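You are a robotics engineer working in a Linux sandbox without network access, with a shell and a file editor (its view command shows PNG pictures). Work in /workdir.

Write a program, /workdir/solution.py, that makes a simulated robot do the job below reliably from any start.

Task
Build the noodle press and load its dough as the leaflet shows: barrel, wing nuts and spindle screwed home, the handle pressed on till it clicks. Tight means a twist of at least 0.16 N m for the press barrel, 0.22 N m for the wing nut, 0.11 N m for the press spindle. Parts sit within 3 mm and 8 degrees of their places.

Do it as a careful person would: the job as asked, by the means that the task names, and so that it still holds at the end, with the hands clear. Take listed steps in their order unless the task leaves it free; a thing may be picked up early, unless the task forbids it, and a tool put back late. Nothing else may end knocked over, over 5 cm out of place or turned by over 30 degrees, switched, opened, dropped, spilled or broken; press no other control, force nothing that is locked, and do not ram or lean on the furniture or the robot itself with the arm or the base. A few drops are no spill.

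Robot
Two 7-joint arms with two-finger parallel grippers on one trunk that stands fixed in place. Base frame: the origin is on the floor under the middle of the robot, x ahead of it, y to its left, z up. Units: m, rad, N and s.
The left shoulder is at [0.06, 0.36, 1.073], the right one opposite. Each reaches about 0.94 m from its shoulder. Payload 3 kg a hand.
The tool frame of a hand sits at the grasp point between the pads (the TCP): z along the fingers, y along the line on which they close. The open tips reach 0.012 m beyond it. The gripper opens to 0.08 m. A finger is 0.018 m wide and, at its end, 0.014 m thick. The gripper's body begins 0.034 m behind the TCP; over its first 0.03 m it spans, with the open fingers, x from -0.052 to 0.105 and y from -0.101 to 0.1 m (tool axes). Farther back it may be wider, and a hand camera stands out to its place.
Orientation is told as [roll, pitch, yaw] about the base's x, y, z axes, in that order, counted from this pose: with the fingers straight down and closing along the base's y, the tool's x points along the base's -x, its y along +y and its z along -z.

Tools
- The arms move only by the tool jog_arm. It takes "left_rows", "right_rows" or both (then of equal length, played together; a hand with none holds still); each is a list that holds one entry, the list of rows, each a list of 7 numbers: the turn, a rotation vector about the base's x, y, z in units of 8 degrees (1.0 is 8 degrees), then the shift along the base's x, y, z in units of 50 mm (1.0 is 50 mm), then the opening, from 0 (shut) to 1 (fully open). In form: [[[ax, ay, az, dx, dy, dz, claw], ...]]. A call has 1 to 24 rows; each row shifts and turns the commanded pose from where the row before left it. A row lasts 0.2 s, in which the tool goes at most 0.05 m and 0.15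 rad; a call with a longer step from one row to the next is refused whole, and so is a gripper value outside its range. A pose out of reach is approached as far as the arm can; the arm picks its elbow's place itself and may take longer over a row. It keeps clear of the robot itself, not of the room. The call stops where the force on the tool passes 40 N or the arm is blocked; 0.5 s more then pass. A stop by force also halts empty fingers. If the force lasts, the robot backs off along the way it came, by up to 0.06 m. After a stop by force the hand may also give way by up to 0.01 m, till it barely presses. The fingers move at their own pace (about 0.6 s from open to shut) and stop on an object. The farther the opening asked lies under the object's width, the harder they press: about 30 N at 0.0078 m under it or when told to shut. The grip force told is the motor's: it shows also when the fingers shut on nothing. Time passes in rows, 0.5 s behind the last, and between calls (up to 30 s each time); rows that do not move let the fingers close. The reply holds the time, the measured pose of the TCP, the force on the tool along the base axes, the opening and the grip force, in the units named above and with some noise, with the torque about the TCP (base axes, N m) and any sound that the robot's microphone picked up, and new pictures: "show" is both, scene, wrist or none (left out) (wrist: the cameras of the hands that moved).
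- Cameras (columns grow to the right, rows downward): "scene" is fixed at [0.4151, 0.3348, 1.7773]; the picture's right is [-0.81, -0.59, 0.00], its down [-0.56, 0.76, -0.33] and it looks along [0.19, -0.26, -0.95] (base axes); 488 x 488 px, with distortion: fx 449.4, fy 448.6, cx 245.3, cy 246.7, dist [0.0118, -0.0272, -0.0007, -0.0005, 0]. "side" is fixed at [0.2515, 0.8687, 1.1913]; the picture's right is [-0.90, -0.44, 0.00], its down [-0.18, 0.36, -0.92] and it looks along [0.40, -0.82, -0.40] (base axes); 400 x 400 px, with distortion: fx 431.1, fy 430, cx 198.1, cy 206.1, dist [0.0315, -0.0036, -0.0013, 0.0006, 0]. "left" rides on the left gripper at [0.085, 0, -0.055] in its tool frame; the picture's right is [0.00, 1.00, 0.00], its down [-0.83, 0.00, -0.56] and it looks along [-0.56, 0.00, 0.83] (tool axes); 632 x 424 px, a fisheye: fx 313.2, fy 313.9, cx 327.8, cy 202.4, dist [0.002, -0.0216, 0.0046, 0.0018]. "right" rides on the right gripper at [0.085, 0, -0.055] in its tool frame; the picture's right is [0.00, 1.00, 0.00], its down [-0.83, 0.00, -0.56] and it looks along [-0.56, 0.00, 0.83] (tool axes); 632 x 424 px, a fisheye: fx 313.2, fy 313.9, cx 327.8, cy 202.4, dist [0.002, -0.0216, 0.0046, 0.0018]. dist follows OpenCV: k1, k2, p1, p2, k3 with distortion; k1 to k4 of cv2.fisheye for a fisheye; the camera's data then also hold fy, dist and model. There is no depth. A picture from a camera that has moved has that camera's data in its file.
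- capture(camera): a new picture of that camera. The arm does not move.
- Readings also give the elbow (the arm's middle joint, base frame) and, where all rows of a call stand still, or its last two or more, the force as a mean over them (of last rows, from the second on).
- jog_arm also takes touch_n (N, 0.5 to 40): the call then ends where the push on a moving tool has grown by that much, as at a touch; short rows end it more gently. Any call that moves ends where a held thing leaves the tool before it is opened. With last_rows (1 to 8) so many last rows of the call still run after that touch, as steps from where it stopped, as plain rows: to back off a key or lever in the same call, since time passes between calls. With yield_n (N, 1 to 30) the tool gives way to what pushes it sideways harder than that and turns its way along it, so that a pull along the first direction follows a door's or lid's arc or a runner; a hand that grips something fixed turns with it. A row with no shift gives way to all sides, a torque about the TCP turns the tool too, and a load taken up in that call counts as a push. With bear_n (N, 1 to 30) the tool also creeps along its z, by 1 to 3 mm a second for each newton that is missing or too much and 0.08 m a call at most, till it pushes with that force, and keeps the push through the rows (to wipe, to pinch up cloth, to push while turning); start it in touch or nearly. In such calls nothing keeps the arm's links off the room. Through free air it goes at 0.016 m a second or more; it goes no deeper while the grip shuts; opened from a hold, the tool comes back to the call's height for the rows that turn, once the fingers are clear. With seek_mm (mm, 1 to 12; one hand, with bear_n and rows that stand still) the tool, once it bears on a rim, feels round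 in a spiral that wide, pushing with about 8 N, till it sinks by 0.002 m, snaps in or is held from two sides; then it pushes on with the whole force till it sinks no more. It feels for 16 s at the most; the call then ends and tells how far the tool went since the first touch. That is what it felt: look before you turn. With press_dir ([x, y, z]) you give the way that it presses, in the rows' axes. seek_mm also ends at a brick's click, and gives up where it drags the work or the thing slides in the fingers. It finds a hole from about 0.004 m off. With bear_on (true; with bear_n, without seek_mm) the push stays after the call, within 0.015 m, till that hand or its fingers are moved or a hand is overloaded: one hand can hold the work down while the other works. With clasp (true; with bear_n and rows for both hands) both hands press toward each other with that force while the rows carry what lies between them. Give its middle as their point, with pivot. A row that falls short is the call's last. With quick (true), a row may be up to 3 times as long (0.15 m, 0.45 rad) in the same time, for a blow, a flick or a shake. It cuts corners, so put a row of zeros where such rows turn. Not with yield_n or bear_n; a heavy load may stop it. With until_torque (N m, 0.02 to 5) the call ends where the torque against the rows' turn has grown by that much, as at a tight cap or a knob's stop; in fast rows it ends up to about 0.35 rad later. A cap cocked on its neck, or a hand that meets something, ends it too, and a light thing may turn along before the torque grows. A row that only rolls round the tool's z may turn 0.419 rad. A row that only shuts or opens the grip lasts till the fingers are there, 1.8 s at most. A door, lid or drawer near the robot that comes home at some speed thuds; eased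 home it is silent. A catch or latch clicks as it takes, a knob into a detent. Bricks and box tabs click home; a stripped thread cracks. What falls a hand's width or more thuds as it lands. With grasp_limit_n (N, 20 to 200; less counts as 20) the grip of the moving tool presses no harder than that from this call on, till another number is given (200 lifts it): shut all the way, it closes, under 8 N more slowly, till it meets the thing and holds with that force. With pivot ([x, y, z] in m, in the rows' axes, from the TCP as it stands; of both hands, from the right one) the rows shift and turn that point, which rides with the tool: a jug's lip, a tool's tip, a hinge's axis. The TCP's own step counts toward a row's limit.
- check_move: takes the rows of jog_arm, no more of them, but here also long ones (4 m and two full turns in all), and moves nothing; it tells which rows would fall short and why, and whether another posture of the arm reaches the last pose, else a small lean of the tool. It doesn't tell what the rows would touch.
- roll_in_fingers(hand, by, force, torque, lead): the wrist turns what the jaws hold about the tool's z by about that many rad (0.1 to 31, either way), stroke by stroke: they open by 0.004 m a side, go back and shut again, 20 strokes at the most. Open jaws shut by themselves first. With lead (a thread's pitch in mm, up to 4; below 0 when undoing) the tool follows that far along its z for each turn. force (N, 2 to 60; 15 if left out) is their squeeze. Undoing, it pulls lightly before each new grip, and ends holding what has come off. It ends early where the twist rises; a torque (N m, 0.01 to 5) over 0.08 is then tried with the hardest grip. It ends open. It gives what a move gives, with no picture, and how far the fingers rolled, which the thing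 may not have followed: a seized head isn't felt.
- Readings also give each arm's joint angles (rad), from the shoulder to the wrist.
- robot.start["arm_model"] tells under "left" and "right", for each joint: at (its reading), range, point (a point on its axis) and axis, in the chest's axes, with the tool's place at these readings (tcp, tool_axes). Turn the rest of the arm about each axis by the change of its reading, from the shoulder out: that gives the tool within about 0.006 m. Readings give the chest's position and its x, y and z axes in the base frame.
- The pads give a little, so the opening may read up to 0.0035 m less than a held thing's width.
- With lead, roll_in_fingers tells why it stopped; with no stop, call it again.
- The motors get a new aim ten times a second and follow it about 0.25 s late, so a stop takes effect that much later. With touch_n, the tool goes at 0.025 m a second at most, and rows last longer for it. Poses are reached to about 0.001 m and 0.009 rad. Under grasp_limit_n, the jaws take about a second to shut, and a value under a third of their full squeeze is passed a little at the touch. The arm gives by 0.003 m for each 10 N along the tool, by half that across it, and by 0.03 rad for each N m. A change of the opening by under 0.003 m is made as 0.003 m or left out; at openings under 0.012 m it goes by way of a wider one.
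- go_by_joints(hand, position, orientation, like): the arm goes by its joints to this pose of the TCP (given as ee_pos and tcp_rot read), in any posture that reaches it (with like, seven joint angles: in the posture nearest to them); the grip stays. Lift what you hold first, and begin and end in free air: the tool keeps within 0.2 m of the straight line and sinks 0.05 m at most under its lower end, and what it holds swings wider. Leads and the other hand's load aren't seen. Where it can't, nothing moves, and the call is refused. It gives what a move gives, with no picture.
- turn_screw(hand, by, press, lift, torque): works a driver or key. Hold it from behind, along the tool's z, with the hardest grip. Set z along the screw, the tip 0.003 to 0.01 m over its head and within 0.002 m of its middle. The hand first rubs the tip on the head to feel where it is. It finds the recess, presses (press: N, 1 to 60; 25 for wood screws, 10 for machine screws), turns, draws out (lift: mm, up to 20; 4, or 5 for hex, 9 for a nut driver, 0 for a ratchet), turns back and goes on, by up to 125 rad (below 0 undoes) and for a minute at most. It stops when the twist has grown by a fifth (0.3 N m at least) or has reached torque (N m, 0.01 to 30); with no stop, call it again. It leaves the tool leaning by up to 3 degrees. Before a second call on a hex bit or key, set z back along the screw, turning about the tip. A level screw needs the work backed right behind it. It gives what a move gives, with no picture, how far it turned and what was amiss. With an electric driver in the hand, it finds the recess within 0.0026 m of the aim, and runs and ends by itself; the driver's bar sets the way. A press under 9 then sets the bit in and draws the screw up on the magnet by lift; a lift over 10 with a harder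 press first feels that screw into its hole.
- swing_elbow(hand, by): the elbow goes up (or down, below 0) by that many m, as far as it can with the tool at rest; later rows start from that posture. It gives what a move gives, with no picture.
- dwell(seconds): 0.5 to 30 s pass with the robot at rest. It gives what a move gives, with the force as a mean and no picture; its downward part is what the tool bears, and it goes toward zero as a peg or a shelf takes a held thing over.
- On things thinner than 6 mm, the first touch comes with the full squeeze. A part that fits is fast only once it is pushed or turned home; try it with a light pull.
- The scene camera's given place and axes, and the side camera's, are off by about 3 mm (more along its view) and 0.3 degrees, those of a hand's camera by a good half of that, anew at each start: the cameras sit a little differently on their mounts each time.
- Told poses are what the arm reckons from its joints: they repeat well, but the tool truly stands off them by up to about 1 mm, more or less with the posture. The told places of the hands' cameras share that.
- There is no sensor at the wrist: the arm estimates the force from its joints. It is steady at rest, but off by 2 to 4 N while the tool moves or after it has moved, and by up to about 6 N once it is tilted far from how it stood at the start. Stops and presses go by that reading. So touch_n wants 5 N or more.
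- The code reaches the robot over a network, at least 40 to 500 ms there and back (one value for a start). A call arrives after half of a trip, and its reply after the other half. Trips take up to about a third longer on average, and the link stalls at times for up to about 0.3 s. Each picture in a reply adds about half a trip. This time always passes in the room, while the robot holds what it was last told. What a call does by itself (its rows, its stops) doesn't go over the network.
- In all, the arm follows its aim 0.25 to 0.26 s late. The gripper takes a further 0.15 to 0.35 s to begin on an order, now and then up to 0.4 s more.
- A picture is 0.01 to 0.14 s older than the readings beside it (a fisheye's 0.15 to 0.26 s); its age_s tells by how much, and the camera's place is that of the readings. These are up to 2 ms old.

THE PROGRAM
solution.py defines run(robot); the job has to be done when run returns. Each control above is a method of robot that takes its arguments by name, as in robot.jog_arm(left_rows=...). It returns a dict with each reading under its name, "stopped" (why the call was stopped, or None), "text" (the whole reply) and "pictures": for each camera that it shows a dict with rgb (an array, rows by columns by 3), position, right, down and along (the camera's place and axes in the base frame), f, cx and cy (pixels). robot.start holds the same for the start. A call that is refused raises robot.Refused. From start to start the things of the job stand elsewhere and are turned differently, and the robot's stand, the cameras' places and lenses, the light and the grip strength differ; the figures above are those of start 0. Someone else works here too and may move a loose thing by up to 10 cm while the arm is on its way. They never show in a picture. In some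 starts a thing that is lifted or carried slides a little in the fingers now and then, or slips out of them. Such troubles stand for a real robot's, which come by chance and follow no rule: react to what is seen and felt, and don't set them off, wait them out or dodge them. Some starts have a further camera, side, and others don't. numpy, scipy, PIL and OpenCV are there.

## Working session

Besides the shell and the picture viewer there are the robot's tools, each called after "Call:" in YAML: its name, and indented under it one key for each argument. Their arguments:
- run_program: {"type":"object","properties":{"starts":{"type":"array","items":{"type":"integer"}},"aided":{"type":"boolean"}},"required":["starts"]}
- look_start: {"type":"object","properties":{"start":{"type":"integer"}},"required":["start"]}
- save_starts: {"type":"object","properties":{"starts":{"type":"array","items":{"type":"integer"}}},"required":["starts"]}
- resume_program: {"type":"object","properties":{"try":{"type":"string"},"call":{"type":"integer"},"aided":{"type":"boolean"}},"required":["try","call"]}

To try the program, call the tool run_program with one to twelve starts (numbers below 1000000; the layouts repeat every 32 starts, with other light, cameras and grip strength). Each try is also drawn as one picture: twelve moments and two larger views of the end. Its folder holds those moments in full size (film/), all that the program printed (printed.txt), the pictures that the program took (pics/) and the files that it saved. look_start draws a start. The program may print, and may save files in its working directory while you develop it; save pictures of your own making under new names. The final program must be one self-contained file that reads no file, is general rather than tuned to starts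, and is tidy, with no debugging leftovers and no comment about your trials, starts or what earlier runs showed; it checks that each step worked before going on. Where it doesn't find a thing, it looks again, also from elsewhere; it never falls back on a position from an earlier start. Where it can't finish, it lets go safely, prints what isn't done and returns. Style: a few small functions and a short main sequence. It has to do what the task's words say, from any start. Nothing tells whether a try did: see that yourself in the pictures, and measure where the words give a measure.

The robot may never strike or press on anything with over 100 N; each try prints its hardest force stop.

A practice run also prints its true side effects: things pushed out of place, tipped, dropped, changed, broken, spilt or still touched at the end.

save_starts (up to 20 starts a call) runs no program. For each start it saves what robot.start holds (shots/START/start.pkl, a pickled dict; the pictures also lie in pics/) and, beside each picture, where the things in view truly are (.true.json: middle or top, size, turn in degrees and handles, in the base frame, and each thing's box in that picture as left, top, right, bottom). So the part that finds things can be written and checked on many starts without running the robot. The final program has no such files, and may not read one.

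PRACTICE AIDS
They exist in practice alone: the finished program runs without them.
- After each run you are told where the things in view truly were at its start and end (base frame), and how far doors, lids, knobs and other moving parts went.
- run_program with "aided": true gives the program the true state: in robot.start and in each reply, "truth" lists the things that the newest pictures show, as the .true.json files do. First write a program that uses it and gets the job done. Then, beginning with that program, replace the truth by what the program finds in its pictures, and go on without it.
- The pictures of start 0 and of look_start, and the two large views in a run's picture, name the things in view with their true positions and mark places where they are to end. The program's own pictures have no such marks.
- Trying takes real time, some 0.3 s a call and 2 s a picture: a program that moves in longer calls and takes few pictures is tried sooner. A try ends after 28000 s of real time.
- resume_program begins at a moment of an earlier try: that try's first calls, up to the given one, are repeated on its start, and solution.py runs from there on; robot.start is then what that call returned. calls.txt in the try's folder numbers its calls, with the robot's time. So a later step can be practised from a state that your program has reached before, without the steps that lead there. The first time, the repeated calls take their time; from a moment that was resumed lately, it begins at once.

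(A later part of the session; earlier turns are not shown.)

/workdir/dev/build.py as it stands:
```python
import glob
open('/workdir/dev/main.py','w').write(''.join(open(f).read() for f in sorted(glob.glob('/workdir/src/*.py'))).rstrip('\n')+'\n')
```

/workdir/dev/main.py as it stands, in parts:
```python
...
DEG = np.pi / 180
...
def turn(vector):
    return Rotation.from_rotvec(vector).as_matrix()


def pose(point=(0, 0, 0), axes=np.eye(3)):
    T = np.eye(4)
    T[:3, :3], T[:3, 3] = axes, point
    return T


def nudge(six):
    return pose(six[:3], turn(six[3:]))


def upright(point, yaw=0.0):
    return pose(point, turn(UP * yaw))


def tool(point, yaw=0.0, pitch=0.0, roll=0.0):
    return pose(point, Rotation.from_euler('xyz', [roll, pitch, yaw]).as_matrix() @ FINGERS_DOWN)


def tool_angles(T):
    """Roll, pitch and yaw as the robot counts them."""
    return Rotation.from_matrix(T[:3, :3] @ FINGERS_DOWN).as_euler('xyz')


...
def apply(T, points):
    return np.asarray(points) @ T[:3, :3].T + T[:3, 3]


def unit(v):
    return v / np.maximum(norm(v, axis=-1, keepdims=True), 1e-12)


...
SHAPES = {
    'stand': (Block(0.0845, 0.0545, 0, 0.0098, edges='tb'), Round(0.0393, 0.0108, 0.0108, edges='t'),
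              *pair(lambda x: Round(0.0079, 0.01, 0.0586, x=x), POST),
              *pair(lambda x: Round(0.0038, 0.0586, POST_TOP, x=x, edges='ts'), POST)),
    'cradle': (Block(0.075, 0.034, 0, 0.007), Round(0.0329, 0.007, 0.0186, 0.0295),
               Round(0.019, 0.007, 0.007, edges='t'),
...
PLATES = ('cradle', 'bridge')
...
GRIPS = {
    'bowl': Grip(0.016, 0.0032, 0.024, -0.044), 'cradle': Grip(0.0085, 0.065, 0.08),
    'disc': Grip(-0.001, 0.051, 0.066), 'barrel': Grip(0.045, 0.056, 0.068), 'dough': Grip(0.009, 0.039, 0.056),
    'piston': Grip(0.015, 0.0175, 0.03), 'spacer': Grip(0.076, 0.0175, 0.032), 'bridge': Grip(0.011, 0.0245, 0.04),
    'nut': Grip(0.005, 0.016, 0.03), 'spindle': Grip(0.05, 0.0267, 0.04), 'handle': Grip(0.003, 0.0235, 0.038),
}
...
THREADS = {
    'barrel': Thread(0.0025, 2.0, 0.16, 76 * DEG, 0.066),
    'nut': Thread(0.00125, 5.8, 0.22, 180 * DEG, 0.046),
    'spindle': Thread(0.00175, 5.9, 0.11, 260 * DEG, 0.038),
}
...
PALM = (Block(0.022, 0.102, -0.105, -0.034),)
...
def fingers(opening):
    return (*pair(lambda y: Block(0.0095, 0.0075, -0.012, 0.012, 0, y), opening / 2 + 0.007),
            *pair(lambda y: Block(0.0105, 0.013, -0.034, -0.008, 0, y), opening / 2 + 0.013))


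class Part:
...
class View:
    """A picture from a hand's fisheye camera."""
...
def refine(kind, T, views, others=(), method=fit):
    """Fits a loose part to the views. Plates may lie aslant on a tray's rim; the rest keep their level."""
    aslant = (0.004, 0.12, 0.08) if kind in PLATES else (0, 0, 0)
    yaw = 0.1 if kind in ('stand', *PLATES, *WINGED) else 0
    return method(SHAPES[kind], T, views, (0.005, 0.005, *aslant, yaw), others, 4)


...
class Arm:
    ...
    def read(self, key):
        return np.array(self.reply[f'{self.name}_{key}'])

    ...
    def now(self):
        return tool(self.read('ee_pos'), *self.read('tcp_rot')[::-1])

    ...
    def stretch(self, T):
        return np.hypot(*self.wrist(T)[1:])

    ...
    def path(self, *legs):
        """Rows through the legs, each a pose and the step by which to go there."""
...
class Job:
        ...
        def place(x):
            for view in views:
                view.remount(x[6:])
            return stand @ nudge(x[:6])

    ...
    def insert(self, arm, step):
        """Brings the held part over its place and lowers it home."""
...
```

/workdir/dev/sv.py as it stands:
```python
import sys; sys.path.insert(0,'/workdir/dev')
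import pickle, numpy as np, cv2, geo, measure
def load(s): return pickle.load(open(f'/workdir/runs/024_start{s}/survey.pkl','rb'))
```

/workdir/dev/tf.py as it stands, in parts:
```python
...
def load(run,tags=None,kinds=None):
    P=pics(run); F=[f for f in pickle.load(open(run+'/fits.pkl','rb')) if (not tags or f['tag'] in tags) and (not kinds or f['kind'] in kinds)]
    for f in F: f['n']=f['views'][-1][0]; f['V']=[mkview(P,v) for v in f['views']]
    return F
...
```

```bash
cd /workdir; cat src/6_job.py
```

```text
# ---------------------------------------------------------------- the job

# Where the hands look from, as x, y of the left hand, y of the right one, and yaw; a second round if need be.
SURVEYS = ([(x, 0.3, -0.22, 0) for x in (0.7, 0.55, 0.4)], [(x, 0.4, -0.16, -80 * DEG) for x in (0.8, 0.62, 0.44)])
SEEN = 0.3


class Job:
    def __init__(self, robot):
        self.robot, self.arms = robot, (Arm(robot, 'left'), Arm(robot, 'right'))
        self.parts, self.stand, self.table, self.steps = [], None, None, list(STEPS)

    def things(self, *without):
        return [(part.shape, part.pose) for part in self.parts if part not in without]

    def loose(self, kind):
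        return [part for part in self.parts if part.kind == kind and not part.mounted]

    def arm_for(self, part):
        return min(self.arms, key=lambda arm: arm.stretch(tool(part.pose[:3, 3])))

    def base(self, step):
        """The mounted part on which the step's part is centred."""
        return next((part for part in self.parts if part.mounted and part.kind == step.on), None)

    def seat(self, step, height):
        T = self.stand.pose @ pose((step.x, 0, height))
        if self.base(step):
            T[:2, 3] = self.base(step).pose[:2, 3]
        return T

    def move_stand(self, T):
        """Notes the stand's new pose, with all that is mounted on it."""
        if abs(wrap(heading(T) - heading(self.stand.pose))) > np.pi / 2:
            T = T @ upright((0, 0, 0), np.pi)
        change = T @ inv(self.stand.pose)
        for part in self.parts:
            if part.mounted:
                part.pose = change @ part.pose

    # ------------------------------------------------------------ getting about

    def ceiling(self, arm):
        """The height at which the hand and its load pass over everything."""
        top = max([TABLE + POST_TOP] + [apply(T, skeleton(shape))[:, 2].max() for shape, T in self.things(arm.part)])
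        below = apply(arm.hold, skeleton(arm.part.shape))[:, 2].max() if arm.part else 0
        return top + 0.035 + max(0.04, below)

    def rise(self, arm):
        """Straight up out of whatever is near, then on to the ceiling."""
        height = self.ceiling(arm)
        for _ in range(3):
            now = arm.now
            if now[2, 3] > height - 0.008:
                return
            clear = no_lower(now, min(height, max(now[2, 3] + 0.06, TABLE + 0.16)))
            arm.jog(arm.rows() + arm.path((raised(now, 0.007), 0.008), (clear, 0.018),
                                          (arm.drawn_in(no_lower(now, height)), 0.035)) + arm.rows())
        if arm.now[2, 3] < height - 0.02:
            raise Trouble(f'the {arm.name} hand is caught')

    def cruise(self, arm, goal):
        """Up and across, to over the goal."""
        over = arm.drawn_in(no_lower(goal, self.ceiling(arm)))
        if min(apart(arm.now, goal), apart(arm.now, over)) > 0.015 or norm(twist(arm.now, goal)) > 0.3:
            self.rise(arm)
            arm.travel(over)

    def descend(self, arm, goal):
        """To the goal from above, slowing down at the end."""
        self.cruise(arm, goal)
        heights = [z for z in (TABLE + POST_TOP + 0.01, goal[2, 3] + 0.02) if goal[2, 3] + 0.015 < z < arm.now[2, 3] - 0.01]
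        arm.move(*[(arm.drawn_in(no_lower(goal, z)), 0.03) for z in sorted(heights, reverse=True)], (goal, 0.011))

    def park(self, *arms):
        for arm in arms:
            if apart(arm.now, arm.home) > 0.13 or arm.now[2, 3] < 0.97:
                self.rise(arm)
                self.cruise(arm, arm.home)

    def view_over(self, arm, T):
        """A picture from over T, with the other hand out of the way."""
        self.park(*[other for other in self.arms if other is not arm])
        self.rise(arm)
        self.cruise(arm, T)
        return arm.look()

    # ------------------------------------------------------------ finding

    def survey(self, with_stand):
        """Finds all loose parts anew, and the stand if asked."""
        self.parts = [part for part in self.parts if part.mounted]
        missing, views = ['stand'] * with_stand + [step.kind for step in self.steps], []
        for arm in self.arms:
            if arm.width < 0.075:
                self.rise(arm)
                arm.grip(0.08, 1)
        for stations in SURVEYS:
            plans = [Plan([self.view_over(arm, tool((x, ys[i], 1.06), yaw)) for x, *ys, yaw in stations])
                     for i, arm in enumerate(self.arms)]
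            views += plans[0].views + plans[1].views
            for part in recognise(missing, plans, [] if 'stand' in missing else self.things()):
                missing.remove(part.kind)
                if part.kind == 'stand' and self.stand:
                    self.move_stand(part.pose)
                else:
                    self.stand = part if part.kind == 'stand' else self.stand
                    self.parts.append(part)
            if not missing:
                break
        if not self.stand:
            raise Trouble('the stand was not found')
        self.table = Table(views, self.stand.pose)

    def calibrate(self, arm):
        """Finds how the camera sits on its mount, from four looks at the stand."""
        stand = self.stand.pose
        views = [self.view_over(arm, tool((*stand[:2, 3], z), arm.side * yaw * DEG) @ pose((0.06, 0, 0)))
                 for yaw, z in ((60, 1.03), (0, 1.0), (-60, 1.03), (-115, 1.0))]

        def place(x):
            for view in views:
                view.remount(x[6:])
            return stand @ nudge(x[:6])

        slack = [0.01, 0.01, 0.0003, 0, 0, 0.05] + [0.002] * 3 + [0.004] * 3
        x, score = adjust(self.stand.shape, views, place, slack, self.things(self.stand), start=8)
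        if score < SEEN:
            raise StandMoved('the stand is not where it was seen')
        arm.mount = x[6:]
        self.move_stand(stand @ nudge(x[:6] * [1, 1, 0, 0, 0, 1]))

    def hiding(self, arm, part):
        """All that may hide the part from the arm's camera."""
        return self.things(part, arm.part) + ([(arm.part.shape, arm.now @ arm.hold)] if arm.part else [])

    def follow_stand(self, arm, view):
        """Notes where the view shows the stand; tells whether it does."""
        T, score = refine('stand', self.stand.pose, [view], self.hiding(arm, self.stand), search)
        if score < SEEN:
            known = self.stand.pose
            for _, guess in Plan([view], 0.33, 0.33).guesses('stand', 3):
                self.move_stand(guess)
                T, score = best_of([(T, score), refine('stand', guess, [view], self.hiding(arm, self.stand), search)])
                self.move_stand(known)
        if score >= SEEN:
            self.move_stand(T)
        return score >= SEEN

    # ------------------------------------------------------------ making room

    def overreach(self, stand):
        """By how much the hardest step would overstretch its arm with the stand there."""
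        return max([-1] + [arm.stretch(tool(apply(stand, [step.x, 0, step.entry + GRIPS[step.kind].tip + 0.03]))) - 0.705
                           for step in self.steps for arm in map(self.arm_for, self.loose(step.kind))])

    def choose_stand_place(self, lifted):
        room, base = self.table.room([self.stand, *lifted]), skeleton(self.stand.shape[:1])
        shifts = product(np.arange(-0.24, 0.03, 0.01), np.arange(-0.14, 0.15, 0.01), [0])

        def extra(T):
            free = room(apply(T, base))
            return np.inf if free < 0.01 or self.overreach(T) > -0.003 else 4 * max(0, 0.022 - free)

        return cheapest([(norm(shift), pose(shift) @ self.stand.pose) for shift in shifts], extra)[1]

    def bring_stand_near(self, excess):
        """Sees to it that the arms reach all of the press, clearing plates out of the way."""
        if self.overreach(self.stand.pose) <= excess:
            return
        goal = self.choose_stand_place([])
        if goal is not None:
            self.carry_stand(goal)
            return
        plates = [part for kind in PLATES for part in self.loose(kind)]
        goal = self.choose_stand_place(plates)
        if goal is None:
            raise Trouble('there is no room for the stand within reach')
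        plate = min(plates, key=lambda part: gap(part.shape, part.pose, [(self.stand.shape, goal)]))
        self.pick(self.arm_for(plate), plate)
        self.put_down(self.arm_for(plate), goal)
        raise Retry(f'the {plate.kind} was cleared away')

    def post_grip(self, arm):
        """The hand on the nearer post, leaning away from the other one, and the way out from there."""
        stand = self.stand.pose
        out = stand[:3, 0] * np.sign(stand[1, 0]) * arm.side
        leans = [tool(stand[:3, 3] + POST * out + 0.162 * UP, np.arctan2(-out[1], -out[0]), -lean * DEG)
                 for lean in (22, 26, 30, 34)]
        return next((T for T in leans if arm.stretch(raised(T, 0.04)) < 0.705), leans[-1]), pose(0.07 * out)

    def both(self, opening, shift, count):
        """Moves both hands alike; tells whether both still hold their posts."""
        self.arms[0].opening = self.arms[1].opening = opening
        rows = {f'{arm.name}_rows': [arm.rows(shift, count=count) + arm.rows()] for arm in self.arms}
        self.arms[0].reply = self.arms[1].reply = self.robot.jog_arm(**rows)
        return not self.arms[0].reply['stopped'] and all(0.003 < arm.width < 0.012 for arm in self.arms)

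    def carry_stand(self, goal):
        """Carries the stand by its two posts, just over the table."""
        views = []
        for arm in self.arms:
            grip, out = self.post_grip(arm)
            arm.opening = 0.04
            self.descend(arm, arm.drawn_in(raised(out @ grip, 0.05)))
            views.append(arm.look())
        T, score = fit(self.stand.shape, self.stand.pose, views, (0.01, 0.01, 0, 0, 0, 0.2), self.things(self.stand), 8)
        if score < SEEN / 2:
            raise StandMoved('the stand is not where it was seen')
        self.move_stand(T)
        for arm in self.arms:
            grip = self.post_grip(arm)[0]
            arm.move((raised(grip, 0.045), 0.015), rest=0)
            arm.feel((grip, 0.004))
        before = self.arms[0].now
        if self.both(0, (0, 0, 0), 2):
            if self.both(0, 0.018 * UP, 5):
                self.both(0, (goal - T)[:3, 3], int(apart(goal, T) / 0.007) + 4)
            self.both(0, -0.018 * UP, 9)
        self.move_stand(pose((self.arms[0].now - before)[:3, 3] * [1, 1, 0]) @ T)
        self.both(0.04, (0, 0, 0), 1)
        self.both(0.04, 0.05 * UP, 4)
        for arm in self.arms:
            arm.move((arm.drawn_in(self.post_grip(arm)[1] @ arm.now), 0.02), rest=0)

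    # ------------------------------------------------------------ taking and putting down

    def grip_pose(self, arm, part, seat):
        grip = choose_grip(arm, part, self.things(part), seat)
        if grip is None:
            raise Retry(f'there is no free grip on the {part.kind}')
        return part.pose @ grip

    def pick(self, arm, part, seat=None):
        """Takes a part, after a look from high above and one from close by."""
        arm.opening = GRIPS[part.kind].opening
        views = [self.view_over(arm, self.grip_pose(arm, part, seat))]
        for _ in range(4):
            self.locate(part, views[:1] + views[1:][-1:])
            goal = self.grip_pose(arm, part, seat)
            if len(views) > 1 and apart(arm.now, goal) < 0.012 and norm(twist(arm.now, goal)) < 0.3:
                break
            self.descend(arm, raised(goal, 0.04))
            views.append(arm.look())
        arm.feel((raised(goal, 0.028), 0.005), (goal, 0.004))
        arm.part = part
        if arm.now[2, 3] > goal[2, 3] + 0.005 or not self.close(arm):
            self.give_up(arm, Retry(f'the {part.kind} was missed'), carried=False)
        arm.hold = inv(arm.now) @ part.pose
        arm.hold[1, 3] -= apply(arm.hold, [0, 0, GRIPS[part.kind].tip + 0.005])[1] + GRIPS[part.kind].aside
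        self.rise(arm)
        self.check_hold(arm)

    def locate(self, part, views):
        others = self.things(part)
        T, score = refine(part.kind, part.pose, views, others, search)
        if part.kind in PLATES + WINGED:
            T, score = refine(part.kind, refine_turned(part.kind, T, views, others)[0], views, others, search)
        if len(views) > 1 and part.kind not in PLATES and T[2, 3] < TABLE + 0.02:
            T, score = refine_level(part.kind, T, views, others)
        if score < SEEN:
            raise Retry(f'the {part.kind} is not where it was seen')
        part.pose = T

    def close(self, arm):
        """Shuts the grip; on dough only as far as it takes to hold it."""
        for opening in ((0.039, 0.036, 0.033) if arm.part.kind == 'dough' else (0,)):
            arm.grip(opening, 6 if opening else 2)
            if arm.holds(0.7):
                return True
        return False

    def check_hold(self, arm):
        if not arm.holds():
            self.give_up(arm, Retry(f'the {arm.part.kind} slipped'), carried=arm.width > 0.0008)

    def release(self, arm):
        arm.opening, arm.part = GRIPS[arm.part.kind].opening, None
        self.rise(arm)

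    def put_down(self, arm, stand):
        """Puts the held part back; a plate goes on the bare table, clear of the stand's place."""
        part = arm.part
        spot = part.kind in PLATES and choose_spot(arm, self.table.room(), stand, self.things(part))
        goal, part.pose = spot or (part.pose @ inv(arm.hold), part.pose)
        self.descend(arm, raised(goal, 0.045))
        arm.feel((raised(goal, 0.008), 0.004), (raised(goal, -0.006), 0.002))
        self.release(arm)

    def give_up(self, arm, reason, carried=True):
        """Empties the hand and ends this try at the step."""
        if carried:
            self.put_down(arm, self.stand.pose)
        else:
            self.release(arm)
        raise reason

    # ------------------------------------------------------------ building

    def measure_hold(self, arm, view):
        """Finds how the part really sits in the fingers: it may have slid, or turned about the pads."""
        part, now = arm.part, arm.now
        slid = search(part.shape, now @ arm.hold, [view], (0.002, 0.0007, 0.003, 0, 0, 0), about=now)
        turned = search(part.shape, slid[0], [view], (0.002, 0.0007, 0.003, 0, 0.06, 0.03), about=now)
        T, score = turned if turned[1] > slid[1] + 0.04 * (part.kind not in PLATES) else slid
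        if score > SEEN:
            arm.hold = inv(now) @ T

    def measure(self, arm, step):
        """Finds the held part and its place in one picture."""
        self.check_hold(arm)
        view, base = arm.look(), self.base(step)
        if step.kind != 'dough':
            self.measure_hold(arm, view)
        if not self.follow_stand(arm, view):
            self.give_up(arm, StandMoved('the stand is not where it was seen'))
        if base:
            T, score = fit(base.shape, base.pose, [view], (0.001, 0.001, 0, 0, 0, 0), self.hiding(arm, base))
            if score > SEEN:
                base.pose = T

    def aim(self, arm, step):
        """A function for the tool pose that holds the part at a height over its seat, turned as suits the hand."""
        at = choose_seat(arm, arm.part, arm.hold, self.seat(step, step.stop), self.things(arm.part))[1]
        if at is None:
            self.give_up(arm, Retry(f'the {step.kind} needs another grip'))
        turned = inv(self.seat(step, step.stop)) @ at
        return lambda height: self.seat(step, height) @ turned @ inv(arm.hold)

    def insert(self, arm, step):
        """Brings the held part over its place and lowers it home."""
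        self.cruise(arm, self.aim(arm, step)(step.entry))
        self.measure(arm, step)
        goal = self.aim(arm, step)
        for _ in range(3):
            self.descend(arm, goal(step.entry + 0.016))
            self.measure(arm, step)
            arm.settle(goal(step.entry + 0.005), arm.hold[:3, 3], 0.0008 if step.kind in LOOSE_FITS else 0.0004)
            if self.lower(arm, goal(step.stop)[2, 3]):
                return
            arm.move((no_lower(arm.now, goal(step.entry + 0.01)[2, 3]), 0.006), rest=0)
        self.give_up(arm, Retry(f'the {step.kind} does not go into its place'))

    def lower(self, arm, z):
        """Lowers the hand to z, feeling for the way in where the part catches."""
        for tries_left in (2, 1, 0):
            now = arm.now
            way = now[2, 3] - z + 0.002
            legs = [(0.024, 0.002), (way - 0.008, 0.005)] if way > 0.045 else []
            arm.feel(*[(raised(now, -depth), step) for depth, step in legs + [(way, 0.002)]])
            if arm.now[2, 3] < z + 0.003:
                return True
            if arm.part.kind == 'dough' or not tries_left or not arm.holds():
                return False
            arm.jog(arm.rows() * 4, bear_n=8, seek_mm=3, press_dir=[0, 0, -1])

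    def regrip(self, arm, thread, axis, yaw):
        """Lets go of a screwed part, turns the hand back to the yaw and takes hold again."""
        arm.opening = thread.opening
        if apart(arm.now, axis) > 0.0012 or tilt(arm.now) < np.pi - 0.015:
            arm.grip(thread.opening, 1)
            arm.settle(tool(axis[:3, 3], arm.yaw))
        back = (yaw - arm.yaw) % (2 * np.pi)
        rows = arm.rows() + arm.rows(spin=UP * back, count=int(back / 0.38) + 1) + arm.rows()
        arm.opening = 0
        arm.jog(rows + arm.rows())
        if not arm.holds():
            self.give_up(arm, Retry(f'the {arm.part.kind} was lost while turning it'), carried=False)

    def screw(self, arm, step):
        """Turns the part in strokes till its twist stops the hand twice in a row. If the pads only
        slide on it, a light pull tells whether it is fast."""
        thread, home = THREADS[step.kind], self.seat(step, step.seat + GRIPS[step.kind].tip + 0.012)
        start, nearly = stroke_start(arm, step.kind, home), 2 * np.pi * thread.turns - 1.2
        turned, left, stopped = 0, thread.stroke, False
        while turned < nearly + 4 * np.pi:
            if left < 0.1:
                self.regrip(arm, thread, no_lower(home, arm.now[2, 3]), start)
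                left = thread.stroke
            gentle = stopped or turned > nearly - 0.1
            angle, before = left if gentle else min(left, nearly - turned), arm.yaw
            pace = 0.07 if gentle else 0.28 if turned > thread.stroke - 0.1 else 0.14
            feed = np.clip(arm.now[2, 3] - home[2, 3], 0, thread.pitch * angle / (2 * np.pi))
            ran = arm.jog(arm.rows(-UP * feed) + arm.rows(spin=-UP * angle, count=int(angle / pace) + 1),
                          until_torque=thread.twist + 0.16 if gentle else 0.55)
            angle += wrap(before - arm.yaw - angle)
            if stopped and not ran and angle < 0.2:
                return
            turned, left, stopped = turned + angle, left - angle, not ran
        if arm.feel((raised(arm.now, 0.008), 0.002)):
            self.give_up(arm, Retry(f'the {step.kind} does not take its thread'))

    def press_on(self, arm):
        """Presses the handle down till it clicks, with the shut fingertips if the grip is not enough."""
        for force in (12, 15, 22, 30):
            if arm.clicked:
                return
            if force == 15:
                arm.grip(GRIPS['handle'].opening)
                arm.move((raised(arm.now, 0.022), 0.008))
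                arm.grip(0)
            arm.jog(arm.rows() * 12, bear_n=force)
        if not arm.clicked:
            raise Trouble('the handle does not click')

    def inspect(self, arm, part, step):
        """Checks by eye that the part is on its seat, if need be from other sides."""
        play = 0.002 if step.kind in LOOSE_FITS else 0.0005
        for side in (0, 1.2, -1.2):
            seat = self.seat(step, step.seat)
            view = self.view_over(arm, tool(seat[:3, 3], arm.wrist(seat)[0] + side)) if side else arm.look()
            self.follow_stand(arm, view)
            T = pose(self.seat(step, step.seat)[:3, 3], part.pose[:3, :3])
            slack = (play, play, 0.002, 0, 0, 0.2 * (step.kind in WINGED))
            found, score = search(part.shape, T, [view], slack, self.things(part), start=3)
            if score > SEEN / 2 and apart(found, T) < 0.005 and abs(found[2, 3] - T[2, 3]) < 0.006:
                part.pose, part.mounted = T, True
                return
        raise Retry(f'the {step.kind} is not on its seat')

    def do(self, step):
        parts = self.loose(step.kind)
        if len(parts) < sum(other.kind == step.kind for other in self.steps):
            raise Retry(f'a {step.kind} is not to be seen')
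        part, arm = parts[0], self.arm_for(parts[0])
        self.bring_stand_near(0.007)
        self.pick(arm, part, self.seat(step, step.stop))
        arm.clicked = False
        self.insert(arm, step)
        before = arm.now
        if step.kind in THREADS:
            self.screw(arm, step)
        if step.kind == 'handle':
            self.press_on(arm)
        part.pose = upright(before[:3, 3], heading(before @ arm.hold) + arm.yaw - tool_angles(before)[2])
        part.pose[:3, 3] = self.seat(step, step.seat)[:3, 3]
        self.release(arm)
        self.inspect(arm, part, step)
        self.steps.remove(step)

    def prepare(self):
        self.bring_stand_near(0)
        for arm in self.arms[::-1]:
            self.calibrate(arm)
        self.bring_stand_near(0.004)

    def persist(self, action, *arguments):
        """Carries out an action, looking at everything anew before each further try."""
        for tries_left in range(4, -1, -1):
            try:
                return action(*arguments)
            except Retry as reason:
                if not tries_left:
                    raise Trouble(reason) from None
                print(f'Looking again: {reason}.')
                self.survey(isinstance(reason, StandMoved))

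    def finish(self):
        """Lets go of what is still held and takes the hands away."""
        for arm in self.arms:
            if arm.part and apart(arm.now, self.stand.pose) < 0.07 and arm.now[2, 3] < self.ceiling(arm) - 0.03:
                self.release(arm)
            elif arm.part:
                self.put_down(arm, self.stand.pose)
            self.park(arm)


def run(robot):
    job = Job(robot)
    try:
        job.survey(with_stand=True)
        job.persist(job.prepare)
        for step in STEPS:
            job.persist(job.do, step)
        print('The press is built and loaded.')
    except (Trouble, robot.Refused) as reason:
        print(f'Stopped: {reason}. Not done: ' + ', '.join(step.name for step in job.steps) + '.')
    try:
        job.finish()
    except (Trouble, robot.Refused) as reason:
        print(f'The hands could not be taken away: {reason}.')
```

```bash
cd /workdir; cat dev/spy.py; cat dev/tf.py dev/tl.py dev/tplan.py; cat solution.py
```

```text
"""Development logging around main.py: writes log.txt and fits.pkl in the run's folder."""
import sys,time,pickle,traceback
sys.path.insert(0,'/workdir/dev')
import main as M, numpy as np
from main import *
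LOG=open('log.txt','w'); FITS=[]; CALLS=[]; N=[0,0.]
def log(*a): print('#%d %.0fs'%tuple(N),*a,file=LOG,flush=True)
def mm(v): return np.round(np.asarray(v)*1000,1).tolist()
def fmt(T): return '%s%s'%(mm(T[:3,3]),np.round(Rotation.from_matrix(T[:3,:3]).as_euler('xyz',degrees=True),1).tolist())
def who(d=2): return sys._getframe(d).f_code.co_name
def chain():
    f=sys._getframe(2); out=[]
    while f: out.append(f.f_code.co_name); f=f.f_back
    return [o for o in out if o not in ('jog','move','feel','call','w','wait','<listcomp>')][:1]
class Spy:
    def __init__(s,robot): s.r=robot; s.start=robot.start; s.Refused=robot.Refused
    def __getattr__(s,f):
        def call(**k):
            r=getattr(s.r,f)(**k); N[0]+=1; N[1]=r.get('time',N[1])
            if f=='capture': r['pictures'][k['camera']]['n']=N[0]
            CALLS.append((N[0],f,chain(),k,{a:b for a,b in r.items() if a not in('pictures','text')}))
            h='left' if 'left_rows' in k or k.get('hand')=='left' else 'right'
            if f!='capture' and (r['stopped'] or r.get('heard') or 'bear_n' in k):
                log('   ',chain()[0],h,mm(r[h+'_ee_pos']),'F',list(r[h+'_force']),'Tz',r[h+'_wrist_torque'][2],'w',r[h+'_gripper_width'],'g',r[h+'_grip_force'],str(r['stopped']).replace('the force on the tool changed by as much as was asked','TOUCH').split('; the commanded')[0][-150:],r.get('heard',''))
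            return r
        return call
_fit=M.fit
def fit(shape,T,views,slack,others=(),start=3,about=None):
    R,sc=_fit(shape,T,views,slack,others,start,about)
    f=sys._getframe(1); names=[]
    while f: names.append(f.f_code.co_name); f=f.f_back
    if 'sightings' not in names:
        kind=[k for k in SHAPES if SHAPES[k]==shape]; tag=[n for n in names if n not in('refine','<genexpr>','<listcomp>','w')][0]
        FITS.append(dict(tag=tag,kind=kind[0] if kind else None,shape=shape,T0=T,T=R,score=sc,slack=slack,others=list(others),start=start,about=about,views=[(v.picture.get('n'),{k:x for k,x in v.picture.items() if k!='rgb'},v.hand,v.pose) for v in views]))
        if tag in('measure_hold','measure_stand','inspect','carry_stand'):
            F=T if about is None else about; log('   ',tag,kind,'%.2f'%sc,'d',fmt(inv(F)@R@inv(T)@F))
    return R,sc
M.fit=fit
def wrapm(name,before=None,after=None):
    f=getattr(M.Job,name)
    def w(self,*a,**k):
        if before: log(name,before(self,*a,**k))
        try: r=f(self,*a,**k)
        except (M.Retry,M.Trouble) as e:
            if not hasattr(e,'told'): e.told=1; log('!!',name,e)
            raise
        if after: log('   ',name,after(self,r,*a,**k))
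        return r
    setattr(M.Job,name,w)
def rel(j,a): return fmt(inv(a.offset@j.stand.pose)@a.now@a.hold)
wrapm('survey',after=lambda j,r,*a,**k:' '.join('%s%s'%(p.kind[:4],np.round(p.pose[:3,3]*1000).astype(int).tolist()) for p in j.parts if not p.mounted or p is j.stand).replace(', ',','))
wrapm('calibrate',after=lambda j,r,a:'%s mount %s stand %s'%(a.name,mm(a.mount),fmt(a.offset@j.stand.pose)))
wrapm('carry_stand',before=lambda j,s:mm(s))
wrapm('do',before=lambda j,s:s.name)
wrapm('locate',after=lambda j,r,p,v:'%s %s %.2f'%(p.kind,fmt(p.pose),max(f['score'] for f in FITS[-3:] if f['T'] is p.pose) if any(f['T'] is p.pose for f in FITS[-3:]) else max(f['score'] for f in FITS[-9:])))
wrapm('close',after=lambda j,r,a:'%s w %.4f g %.1f open %.3f z %.1f'%(r,a.width,a.read('grip_force'),a.opening,a.now[2,3]*1000))
wrapm('lower',after=lambda j,r,a,z:'%s %s F %s'%(r,rel(j,a),a.read('force').tolist()))
wrapm('lay_down',before=lambda j,a,s:a.part.kind)
wrapm('screw',after=lambda j,r,a,s:'z %.1f Tz %.2f'%(a.now[2,3]*1000,a.read('wrist_torque')[2]))
def go(robot,fn=None):
    t=time.time()
    try: (fn or M.run)(Spy(robot))
    except Exception: log(traceback.format_exc()); print(traceback.format_exc()[-600:])
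    finally:
        log('END real %.0fs'%(time.time()-t)); pickle.dump(FITS,open('fits.pkl','wb')); pickle.dump(CALLS,open('calls.pkl','wb'))
"""Reloads the fits of a run: load(run) -> list of dicts with View objects."""
import sys,pickle,glob,json
sys.path.insert(0,'/workdir/dev')
from main import *
import main as M
from PIL import Image
def pics(run):
    out={}
    for f in glob.glob(run+'/pics/*.json'):
        if 'true' in f: continue
        d=json.load(open(f)); out[tuple(np.round(d['position'],4))+tuple(np.round(d['along'],4))]=f[:-5]+'.png'
    return out
def mkview(P,v):
    n,pic,hand,T=v; pic=dict(pic)
    f=P[tuple(np.round(pic['position'],4))+tuple(np.round(pic['along'],4))]
    pic['rgb']=np.array(Image.open(f).convert('RGB')); V=View(pic,hand,np.zeros(6)); V.pose=T; V.eye=T[:3,3]; V.file=f
    return V
def load(run,tags=None,kinds=None):
    P=pics(run); F=[f for f in pickle.load(open(run+'/fits.pkl','rb')) if (not tags or f['tag'] in tags) and (not kinds or f['kind'] in kinds)]
    for f in F: f['n']=f['views'][-1][0]; f['V']=[mkview(P,v) for v in f['views']]
    return F
def crop(V,items,centre,r,size=420,others=()):
    c=V.project(np.array(centre,float)); half=r*313/norm(centre-V.eye); k=size/2/half
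    A=np.array([[k,0,size/2-k*c[0]],[0,k,size/2-k*c[1]]])
    im=cv2.warpAffine(V.picture['rgb'],A,(size,size),flags=cv2.INTER_CUBIC)
    for (shape,T),col in zip(items,[(255,0,0),(0,255,0),(0,255,255),(255,0,255)]):
        for p in V.project(apply(T,V.outline(shape,T,others)[:,:3])): cv2.circle(im,tuple(np.round(A@[*p,1]).astype(int).tolist()),1,col,-1)
    return im
def sheet(ims,name,cols=3):
    ims=list(ims)
    while len(ims)%cols: ims.append(0*ims[0])
    Image.fromarray(np.vstack([np.hstack(ims[i:i+cols]) for i in range(0,len(ims),cols)])).save('/workdir/view/'+name)
def label(im,t): cv2.putText(im,t,(4,16),0,.5,(255,255,0),1); return im
def mm(v): return np.round(np.asarray(v)*1000,1).tolist()
def fmt(T): return '%s%s'%(mm(T[:3,3]),np.round(Rotation.from_matrix(T[:3,:3]).as_euler('xyz',degrees=True),1).tolist())
import pickle,sys,numpy as np
C=pickle.load(open(sys.argv[1]+'/calls.pkl','rb')); a,b=int(sys.argv[2]),int(sys.argv[3])
t=0
for n,f,ch,k,r in C:
    dt=r.get('time',t)-t; t=r.get('time',t)
    if a<=n<=b and f=='capture': print(n,'%.1f'%dt,'capture')
    elif a<=n<=b:
        h='left' if 'left_rows' in k or k.get('hand')=='left' or k.get('camera')=='left' else 'right'
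        rows=k.get(h+'_rows',[[]])[0]
        print(n,'%.1f'%dt,f[:4],ch[0],h[0],len(rows),{x:y for x,y in k.items() if x not in('left_rows','right_rows','hand','position','orientation','like','camera')} or '',np.round(np.array(r[h+'_ee_pos'])*1000,1).tolist(),np.round(np.degrees(r[h+'_tcp_rot']),1).tolist(),'w%.4f g%.1f'%(r[h+'_gripper_width'],r[h+'_grip_force']),'Fz',r[h+'_force'][2],'Tz',r[h+'_wrist_torque'][2],'STOP' if r['stopped'] else '')
from tfind import *
import pickle,os
class R:
    start=pickle.load(open('/workdir/shots/0/start.pkl','rb'))
def ang(T): return np.round(tool_angles(T)/DEG).astype(int).tolist()
for s in range(int(sys.argv[1]),int(sys.argv[2])):
    d=load(s); V=[View(p,(fingers(w)+PALM,n),np.zeros(6)) for p,n,w in d]; f='/tmp/parts%d.pkl'%s
    if not os.path.exists(f): pickle.dump([(p.kind,p.pose) for p in recognise(['stand']+[st.kind for st in STEPS],[Plan(V[0::2]),Plan(V[1::2])],[])],open(f,'wb'))
    job=Job(R); job.parts=[Part(*p) for p in pickle.load(open(f,'rb'))]; job.stand=[p for p in job.parts if p.kind=='stand'][0]; job.table=Table(V,job.stand.pose)
    if s==2: job.parts.append(Part('bridge',upright((.921,.332,.748),101*DEG)@nudge([0,0,0,30*DEG,0,0])))
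    t0=time.time(); o=job.overreach(job.stand.pose); out='%d over %.3f'%(s,o)
    if o>0:
        g=job.choose_stand_place([])
        if g is None:
            pl=[p for p in job.parts if p.kind in PLATES]; g=job.choose_stand_place(pl); out+=' CLEAR'
            p=min(pl,key=lambda part: gap(part.shape, part.pose, [(job.stand.shape, g)])); arm=job.arm_for(p); G=choose_grip(arm,p,job.things(p)); arm.part=p; arm.hold=inv(G)
            sp=choose_spot(arm,job.table.room(),g,job.things(p)); out+=' %s->%s'%(p.kind,np.round(sp[1][:2,3],2)); p.pose=sp[1]; arm.part=None
        out+=' shift %s %s'%(np.round((g-job.stand.pose)[:2,3],2),[ang(job.post_grip(a)[0])[1] for a in job.arms]); job.move_stand(g)
    sy=heading(job.stand.pose)
    for st in STEPS:
        p=job.loose(st.kind)[0]; arm=job.arm_for(p); seat=job.seat(arm,st,st.stop); G=choose_grip(arm,p,job.things(p),seat)
        if G is None: out+=' | %s NOGRIP'%st.kind; at=seat
        else:
            c,at=choose_seat(arm,p,inv(G),seat,job.things(p)); c0=awkwardness(arm,p.pose@G,p,p.pose,job.things(p))
            if at is None: 
                arm.part=p; arm.hold=inv(G); sp=choose_spot(arm,job.table.room(),job.stand.pose,job.things(p)); arm.part=None; at=seat; out+=' | %s REGRIP %s %s %s'%(st.kind,ang(p.pose@G),np.round(sp[1][:2,3],2),ang(sp[0]))
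            elif s in (0,4) or c>.9 or c0>.5 or st.kind in PLATES: out+=' | %s %s %.1f>%d %.1f'%(st.kind[:4],ang(p.pose@G),c0,wrap(2*(tool_angles(at@G)[2]-sy))/2/DEG,c)
        p.pose=raised(at,st.seat-st.stop); p.mounted=True
    print(out,'%.1fs'%(time.time()-t0))
import sys; sys.path.insert(0,'/workdir/dev')
import spy
def run(robot): spy.go(robot)
```

```bash
cd /workdir; cat > dev/spy.py <<'EOF'
"""Development logging around main.py: writes log.txt and fits.pkl in the run's folder."""
import sys,time,pickle,traceback
sys.path.insert(0,'/workdir/dev')
import main as M, numpy as np
from main import *
LOG=open('log.txt','w'); FITS=[]; CALLS=[]; N=[0,0.]; T0=time.time(); RETRIES=[0]; LIMIT=[3,1500]
class Abort(BaseException): pass
def log(*a): print('#%d %.0fs r%.0f'%(*N,time.time()-T0),*a,file=LOG,flush=True)
def mm(v): return np.round(np.asarray(v)*1000,1).tolist()
def fmt(T): return ('%s%s'%(mm(T[:3,3]),np.round(Rotation.from_matrix(T[:3,:3]).as_euler('xyz',degrees=True),1).tolist())).replace(', ',',')
def chain():
    f=sys._getframe(2); out=[]
    while f: out.append(f.f_code.co_name); f=f.f_back
    return [o for o in out if o not in ('jog','move','feel','call','w','wait','<listcomp>')][:1]
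class Spy:
    def __init__(s,robot): s.r=robot; s.start=robot.start; s.Refused=robot.Refused
    def __getattr__(s,f):
        def call(**k):
            if N[1]>LIMIT[1]: raise Abort('sim time')
            r=getattr(s.r,f)(**k); N[0]+=1; N[1]=r.get('time',N[1])
            if f=='capture': r['pictures'][k['camera']]['n']=N[0]
            CALLS.append((N[0],f,chain(),k,dict({a:b for a,b in r.items() if a not in('pictures','text')},real=time.time()-T0)))
            h='left' if 'left_rows' in k or k.get('hand')=='left' else 'right'
            if f!='capture' and (r['stopped'] or r.get('heard') or 'bear_n' in k):
                log('   ',chain()[0],h,mm(r[h+'_ee_pos']),'F',list(r[h+'_force']),'Tz',r[h+'_wrist_torque'][2],'w',r[h+'_gripper_width'],'g',r[h+'_grip_force'],str(r['stopped']).replace('the force on the tool changed by as much as was asked','TOUCH').split('; the commanded')[0][-70:],r.get('heard',''))
            return r
        return call
def stack():
    f=sys._getframe(2); names=[]
    while f: names.append(f.f_code.co_name); f=f.f_back
    return names
SKIP=('refine','<genexpr>','<listcomp>','w','search','fit','best_of','refine_turned','refine_level')
def record(fn,name):
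    def w(shape,T,views,slack,others=(),*a,**k):
        R,sc=fn(shape,T,views,slack,others,*a,**k); names=stack()
        if 'sightings' not in names and not (name=='fit' and 'search' in names):
            kind=[x for x in SHAPES if SHAPES[x]==shape]; tag=[n for n in names if n not in SKIP][0]; about=k.get('about')
            FITS.append(dict(tag=tag,kind=kind[0] if kind else None,shape=shape,T0=T,T=R,score=sc,slack=slack,others=list(others),about=about,views=[(v.picture.get('n'),{k:x for k,x in v.picture.items() if k!='rgb'},v.hand,v.pose) for v in views]))
            if tag in('measure_hold','follow_stand','measure','inspect','carry_stand'):
                F=T if about is None else about; log('   ',tag,kind[0],'%.2f'%sc,'d',fmt(inv(F)@R@inv(T)@F))
        return R,sc
    return w
M.fit=record(M.fit,'fit'); M.search=record(M.search,'search')
M.refine.__defaults__=((),M.fit)
def wrapm(name,before=None,after=None):
    f=getattr(M.Job,name)
    def w(self,*a,**k):
        if before: log(name,before(self,*a,**k))
        try: r=f(self,*a,**k)
        except (M.Retry,M.Trouble) as e:
            if not hasattr(e,'told'):
                e.told=1; log('!!',name,e); RETRIES[0]+=1
                if RETRIES[0]>LIMIT[0]: raise Abort('retries')
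            raise
        if after: log('   ',name,after(self,r,*a,**k))
        return r
    setattr(M.Job,name,w)
def rel(j,a): return fmt(inv(j.stand.pose)@a.now@a.hold)
wrapm('survey',after=lambda j,r,*a,**k:' '.join('%s%s'%(p.kind[:4],np.round(p.pose[:3,3]*1000).astype(int).tolist()) for p in j.parts if not p.mounted or p is j.stand).replace(', ',','))
wrapm('calibrate',after=lambda j,r,a:'%s mount %s stand %s'%(a.name,mm(a.mount),fmt(j.stand.pose)))
wrapm('carry_stand',before=lambda j,s:fmt(s))
wrapm('do',before=lambda j,s:s.name)
wrapm('locate',after=lambda j,r,p,v:'%s %s %.2f'%(p.kind,fmt(p.pose),max([f['score'] for f in FITS[-14:] if f['T'] is p.pose]+[0])))
wrapm('close',after=lambda j,r,a:'%s w %.4f g %.1f open %.3f z %.1f'%(r,a.width,a.read('grip_force'),a.opening,a.now[2,3]*1000))
wrapm('lower',after=lambda j,r,a,z:'%s %s F %s'%(r,rel(j,a),a.read('force').tolist()))
wrapm('put_down',before=lambda j,a,s:a.part.kind)
wrapm('screw',after=lambda j,r,a,s:'z %.1f Tz %.2f'%(a.now[2,3]*1000,a.read('wrist_torque')[2]))
def go(robot,fn=None,retries=3,seconds=1500):
    LIMIT[:]=retries,seconds
    try: (fn or M.run)(Spy(robot))
    except (Exception,Abort): log(traceback.format_exc()); print(traceback.format_exc()[-300:])
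    finally:
        log('END'); pickle.dump(FITS,open('fits.pkl','wb')); pickle.dump(CALLS,open('calls.pkl','wb'))
EOF
cat > solution.py <<'EOF'
import sys; sys.path.insert(0,'/workdir/dev')
import spy
def run(robot): spy.go(robot,retries=1,seconds=1150)
EOF
python3 dev/build.py; cd /tmp && python3 -c "
import sys; sys.path.insert(0,'/workdir/dev')
import spy; print('ok')"; python3 -m pyflakes /workdir/dev/main.py 2>&1 | head; ls /workdir/runs | tail -8
```

```text
ok
python3.13: No module named pyflakes
024_start4
024_start5
024_start6
024_start7
024_start8
024_start9
025_start0
025_start1
```

```bash
cd /workdir; cat dev/tfind.py dev/truth.py; ls /tmp/parts*.pkl; cat > dev/mock.py <<'EOF'
"""Kinematic mock: catches Python errors on the main path and on retry paths."""
import sys,pickle,os,time
sys.path.insert(0,'/workdir/dev')
import main as M
from main import *
import tfind
s=int(sys.argv[1]); FAIL=sys.argv[2:] 
class Rob:
    class Refused(Exception): pass
    def __init__(r):
        r.start=pickle.load(open('/workdir/shots/0/start.pkl','rb')); r.st={k:v for k,v in r.start.items() if k!='pictures'}; r.t=0; r.n=0; r.job=None; r.turned=0
    def T(r,h): return tool(r.st[h+'_ee_pos'],*r.st[h+'_tcp_rot'][::-1])
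    def put(r,h,T): r.st[h+'_ee_pos']=T[:3,3].tolist(); r.st[h+'_tcp_rot']=tool_angles(T).tolist()
    def rep(r,**k): r.n+=1; r.t+=.3; return {**r.st,'time':r.t,'stopped':None,**k}
    def jog_arm(r,**k):
        stop=None; heard=None
        for a in r.job.arms:
            h=a.name
            if h+'_rows' not in k: continue
            rows=k[h+'_rows'][0]; assert 1<=len(rows)<=24,len(rows); T=r.T(h)
            for row in rows:
                sp,sh=np.array(row[:3])*8*DEG,np.array(row[3:6])*.05
                pure=norm(sh)==0 and norm(np.cross(unit(sp),T[:3,2]))<.03
                assert norm(sh)<=.05 and norm(sp)<=(.419 if pure else .15),(row,T); assert 0<=row[6]<=1
                if 'until_torque' in k:
                    kind=a.part.kind
                    if r.turned+norm(sp)>THREADS[kind].turns*2*np.pi+.3: stop='torque'; break
                    r.turned+=norm(sp)
                T=pose(T[:3,3]+sh,turn(sp)@T[:3,:3]); r.t+=max(.2,norm(sh)/.025*('touch_n' in k))
            r.put(h,T); o=rows[-1][6]*.08
            w=GRIPS[a.part.kind].width if a.part else .007
            r.st[h+'_gripper_width']=max(o,w); r.st[h+'_grip_force']=30. if o<=w else 0.
            if not a.part: r.turned=0 if len(k)==1 and r.job.arms[0].part is None and r.job.arms[1].part is None else r.turned
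            if 'bear_n' in k: heard='snap'
        r.t+=.5
        return r.rep(stopped=stop,heard=heard)
    def go_by_joints(r,hand,position,orientation,like):
        a=[a for a in r.job.arms if a.name==hand][0]; T=tool(position,*orientation[::-1]); assert a.stretch(T)<.716,(a.stretch(T),position); assert -3.65<like[-1]<2.08,like
        r.put(hand,T); r.t+=2.5; return r.rep()
    def capture(r,camera):
        p=dict(r.start['pictures'][camera]); T=r.T(camera); p['position']=apply(T,[.085,0,-.055]); A=T[:3,:3]
        p['right'],p['down'],p['along']=A@[0,1,0],A@[-.83,0,-.56],A@[-.56,0,.83]; r.t+=.3
        return r.rep(pictures={camera:p})
rob=Rob()
init=M.Job.__init__
def i2(self,robot): init(self,robot); rob.job=self
M.Job.__init__=i2
cnt={}
def adj(shape,views,place,slack,others=(),start=3):
    x=np.zeros(len(slack)); place(x); f=sys._getframe(); names=[]
    while f: names.append(f.f_code.co_name); f=f.f_back
    kind=[k for k in SHAPES if SHAPES[k]==shape][0]
    for key in FAIL:
        tag,k,n=key.split(':')
        if tag in names and k==kind:
            cnt[key]=cnt.get(key,0)+1
            if cnt[key]<=int(n): return x,.05
    return x,.8
M.adjust=adj
d=tfind.load(s); V=[View(p,(fingers(w)+PALM,n),np.zeros(6)) for p,n,w in d]; f='/tmp/parts%d.pkl'%s
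P=pickle.load(open(f,'rb'))
if s==2: P.append(('bridge',upright((.921,.332,.748),101*DEG)@nudge([0,0,0,30*DEG,0,0])))
def rec(kinds,plans,known):
    out=[]; kinds=list(kinds); job=rob.job
    for k,T in P:
        if k in kinds:
            kinds.remove(k); out.append(Part(k,job.stand.pose if k=='stand' and job.stand else getattr(job,'last',{}).get(k,T) if k in PLATES else T))
    return out
sv=M.Job.survey
def s2(self,w=True,with_stand=None):
    self.last={p.kind:p.pose for p in self.parts}; sv(self,w if with_stand is None else with_stand)
M.Job.survey=s2
M.recognise=rec
Tab=M.Table; M.Table=lambda views,stand:Tab(V,dict(P)['stand'])
do=M.Job.do
def d2(self,step):
    t,c=rob.t,time.process_time(); rob.turned=0; do(self,step); print('%s %.0f+%.1f'%(step.kind,rob.t-t,time.process_time()-c),end=' | ')
M.Job.do=d2
M.run(rob); print(rob.n,'calls','%.0f s'%rob.t)
EOF
for s in 0 1 2 4; do python3 dev/mock.py $s 2>&1 | tail -8; done
```

```text
import sys,time; sys.path.insert(0,'/workdir/dev')
import build
from sv import load
from truth import truth
from main import *
import geo,measure
NAME=dict(stand='press stand',cradle='barrel cradle',bridge='press bridge',bowl='noodle bowl',barrel='press barrel',disc='noodle disc',piston='press piston',dough='dough lump',spindle='press spindle',handle='press handle',spacer='spacer tube',nut='wing nut')
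def perr(p,T):
    t=min([t for t in T if t['name']==NAME[p.kind]],key=lambda t:norm(p.pose[:2,3]-t['centre'][:2])); return apply(p.pose,[0,0,t['size'][2]/2])-t['centre'],t
if __name__=='__main__':
  ims=[]
  for s in range(int(sys.argv[1]),int(sys.argv[2])):
    t0=time.time(); d=load(s); T=truth(s); V=[View(p,(fingers(w)+PALM,n),np.zeros(6)) for p,n,w in d]
    kinds=['stand']+[st.kind for st in STEPS]
    F=recognise(kinds,[Plan(V[0::2]),Plan(V[1::2])],[])
    print(s,round(time.time()-t0,1),len(F),[(p.kind,np.round(perr(p,T)[0]*1000).tolist()) for p in F if norm(perr(p,T)[0])>.005])
    tb=Table(V,[p for p in F if p.kind=='stand'][0].pose); im=sum(i*w[...,None] for i,w in tb.plan.layers(TABLE))/(1e-3+sum(w for i,w in tb.plan.layers(TABLE)))[...,None]
    im[tb.bare>0]*=[.5,1.2,.5]; ims.append(cv2.resize(im.clip(0,255).astype(np.uint8)[::-1,::-1],(500,280)))
  measure.sheet(ims,'t%s.png'%sys.argv[1],3)
import json,glob,sys
def truth(s):
    th={}
    best=None
    for c in ['scene','left','right','side']:
        try: d=json.load(open(f'/workdir/shots/{s}/pics/000_{c}.true.json'))
        except: continue
        for t in d['things']:
            th[(t['name'],tuple(t['centre']))]=t
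    return sorted(th.values(),key=lambda t:t['name'])
if __name__=='__main__':
    import pickle
    for s in range(32):
        d=pickle.load(open(f'/workdir/shots/{s}/start.pkl','rb'))
        print('==',s,d['left_ee_pos'],d['right_ee_pos'],d['chest position'],list(d['pictures']))
        for t in truth(s):
            print('   %-14s'%t['name'],t['centre'],t['size'],t['yaw'],t['tilt'],t['foot_top_z'],{k:v for k,v in t.items() if k not in('name','centre','size','yaw','tilt','foot_top_z','box')} or '')
/tmp/parts0.pkl
/tmp/parts1.pkl
/tmp/parts2.pkl
/tmp/parts4.pkl
/tmp/parts5.pkl
/tmp/parts6.pkl
bowl 29+0.8 | cradle 35+2.2 | disc 28+1.1 | barrel 73+0.5 | dough 32+1.1 | dough 29+1.0 | piston 28+1.1 | spacer 33+1.0 | spacer 33+1.1 | bridge 32+1.9 | Looking again: there is no free grip on the nut.
Looking again: there is no free grip on the nut.
Looking again: there is no free grip on the nut.
Looking again: there is no free grip on the nut.
Stopped: there is no free grip on the nut. Not done: first wing nut screwed on, second wing nut screwed on, spindle screwed in, handle pressed on.
292 calls 571 s
bowl 29+0.7 | cradle 35+2.7 | disc 28+1.2 | barrel 73+0.5 | dough 32+1.1 | dough 29+1.2 | piston 28+1.2 | spacer 33+1.4 | spacer 33+1.4 | bridge 32+1.1 | nut 144+1.2 | nut 141+0.3 | Looking again: the spindle does not take its thread.
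Looking again: the spindle does not take its thread.
Looking again: the spindle does not take its thread.
Looking again: the spindle does not take its thread.
Stopped: the spindle does not take its thread. Not done: spindle screwed in, handle pressed on.
570 calls 1391 s
bowl 29+0.6 | cradle 35+1.9 | disc 28+1.5 | barrel 73+0.5 | dough 32+1.0 | dough 29+0.7 | piston 28+0.7 | spacer 33+2.1 | spacer 33+1.3 | Looking again: the bridge needs another grip.
bridge 29+1.7 | nut 144+1.1 | nut 141+0.3 | Looking again: the spindle does not take its thread.
Looking again: the spindle does not take its thread.
Looking again: the spindle does not take its thread.
Looking again: the spindle does not take its thread.
Stopped: the spindle does not take its thread. Not done: spindle screwed in, handle pressed on.
616 calls 1493 s
Looking again: the cradle was cleared away.
Stopped: there is no room for the stand within reach. Not done: bowl on its ring, cradle over the posts, disc in the cradle, barrel screwed in, first lump of dough, second lump of dough, piston on the dough, first spacer, second spacer, bridge over the posts, first wing nut screwed on, second wing nut screwed on, spindle screwed in, handle pressed on.
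35 calls 69 s
```

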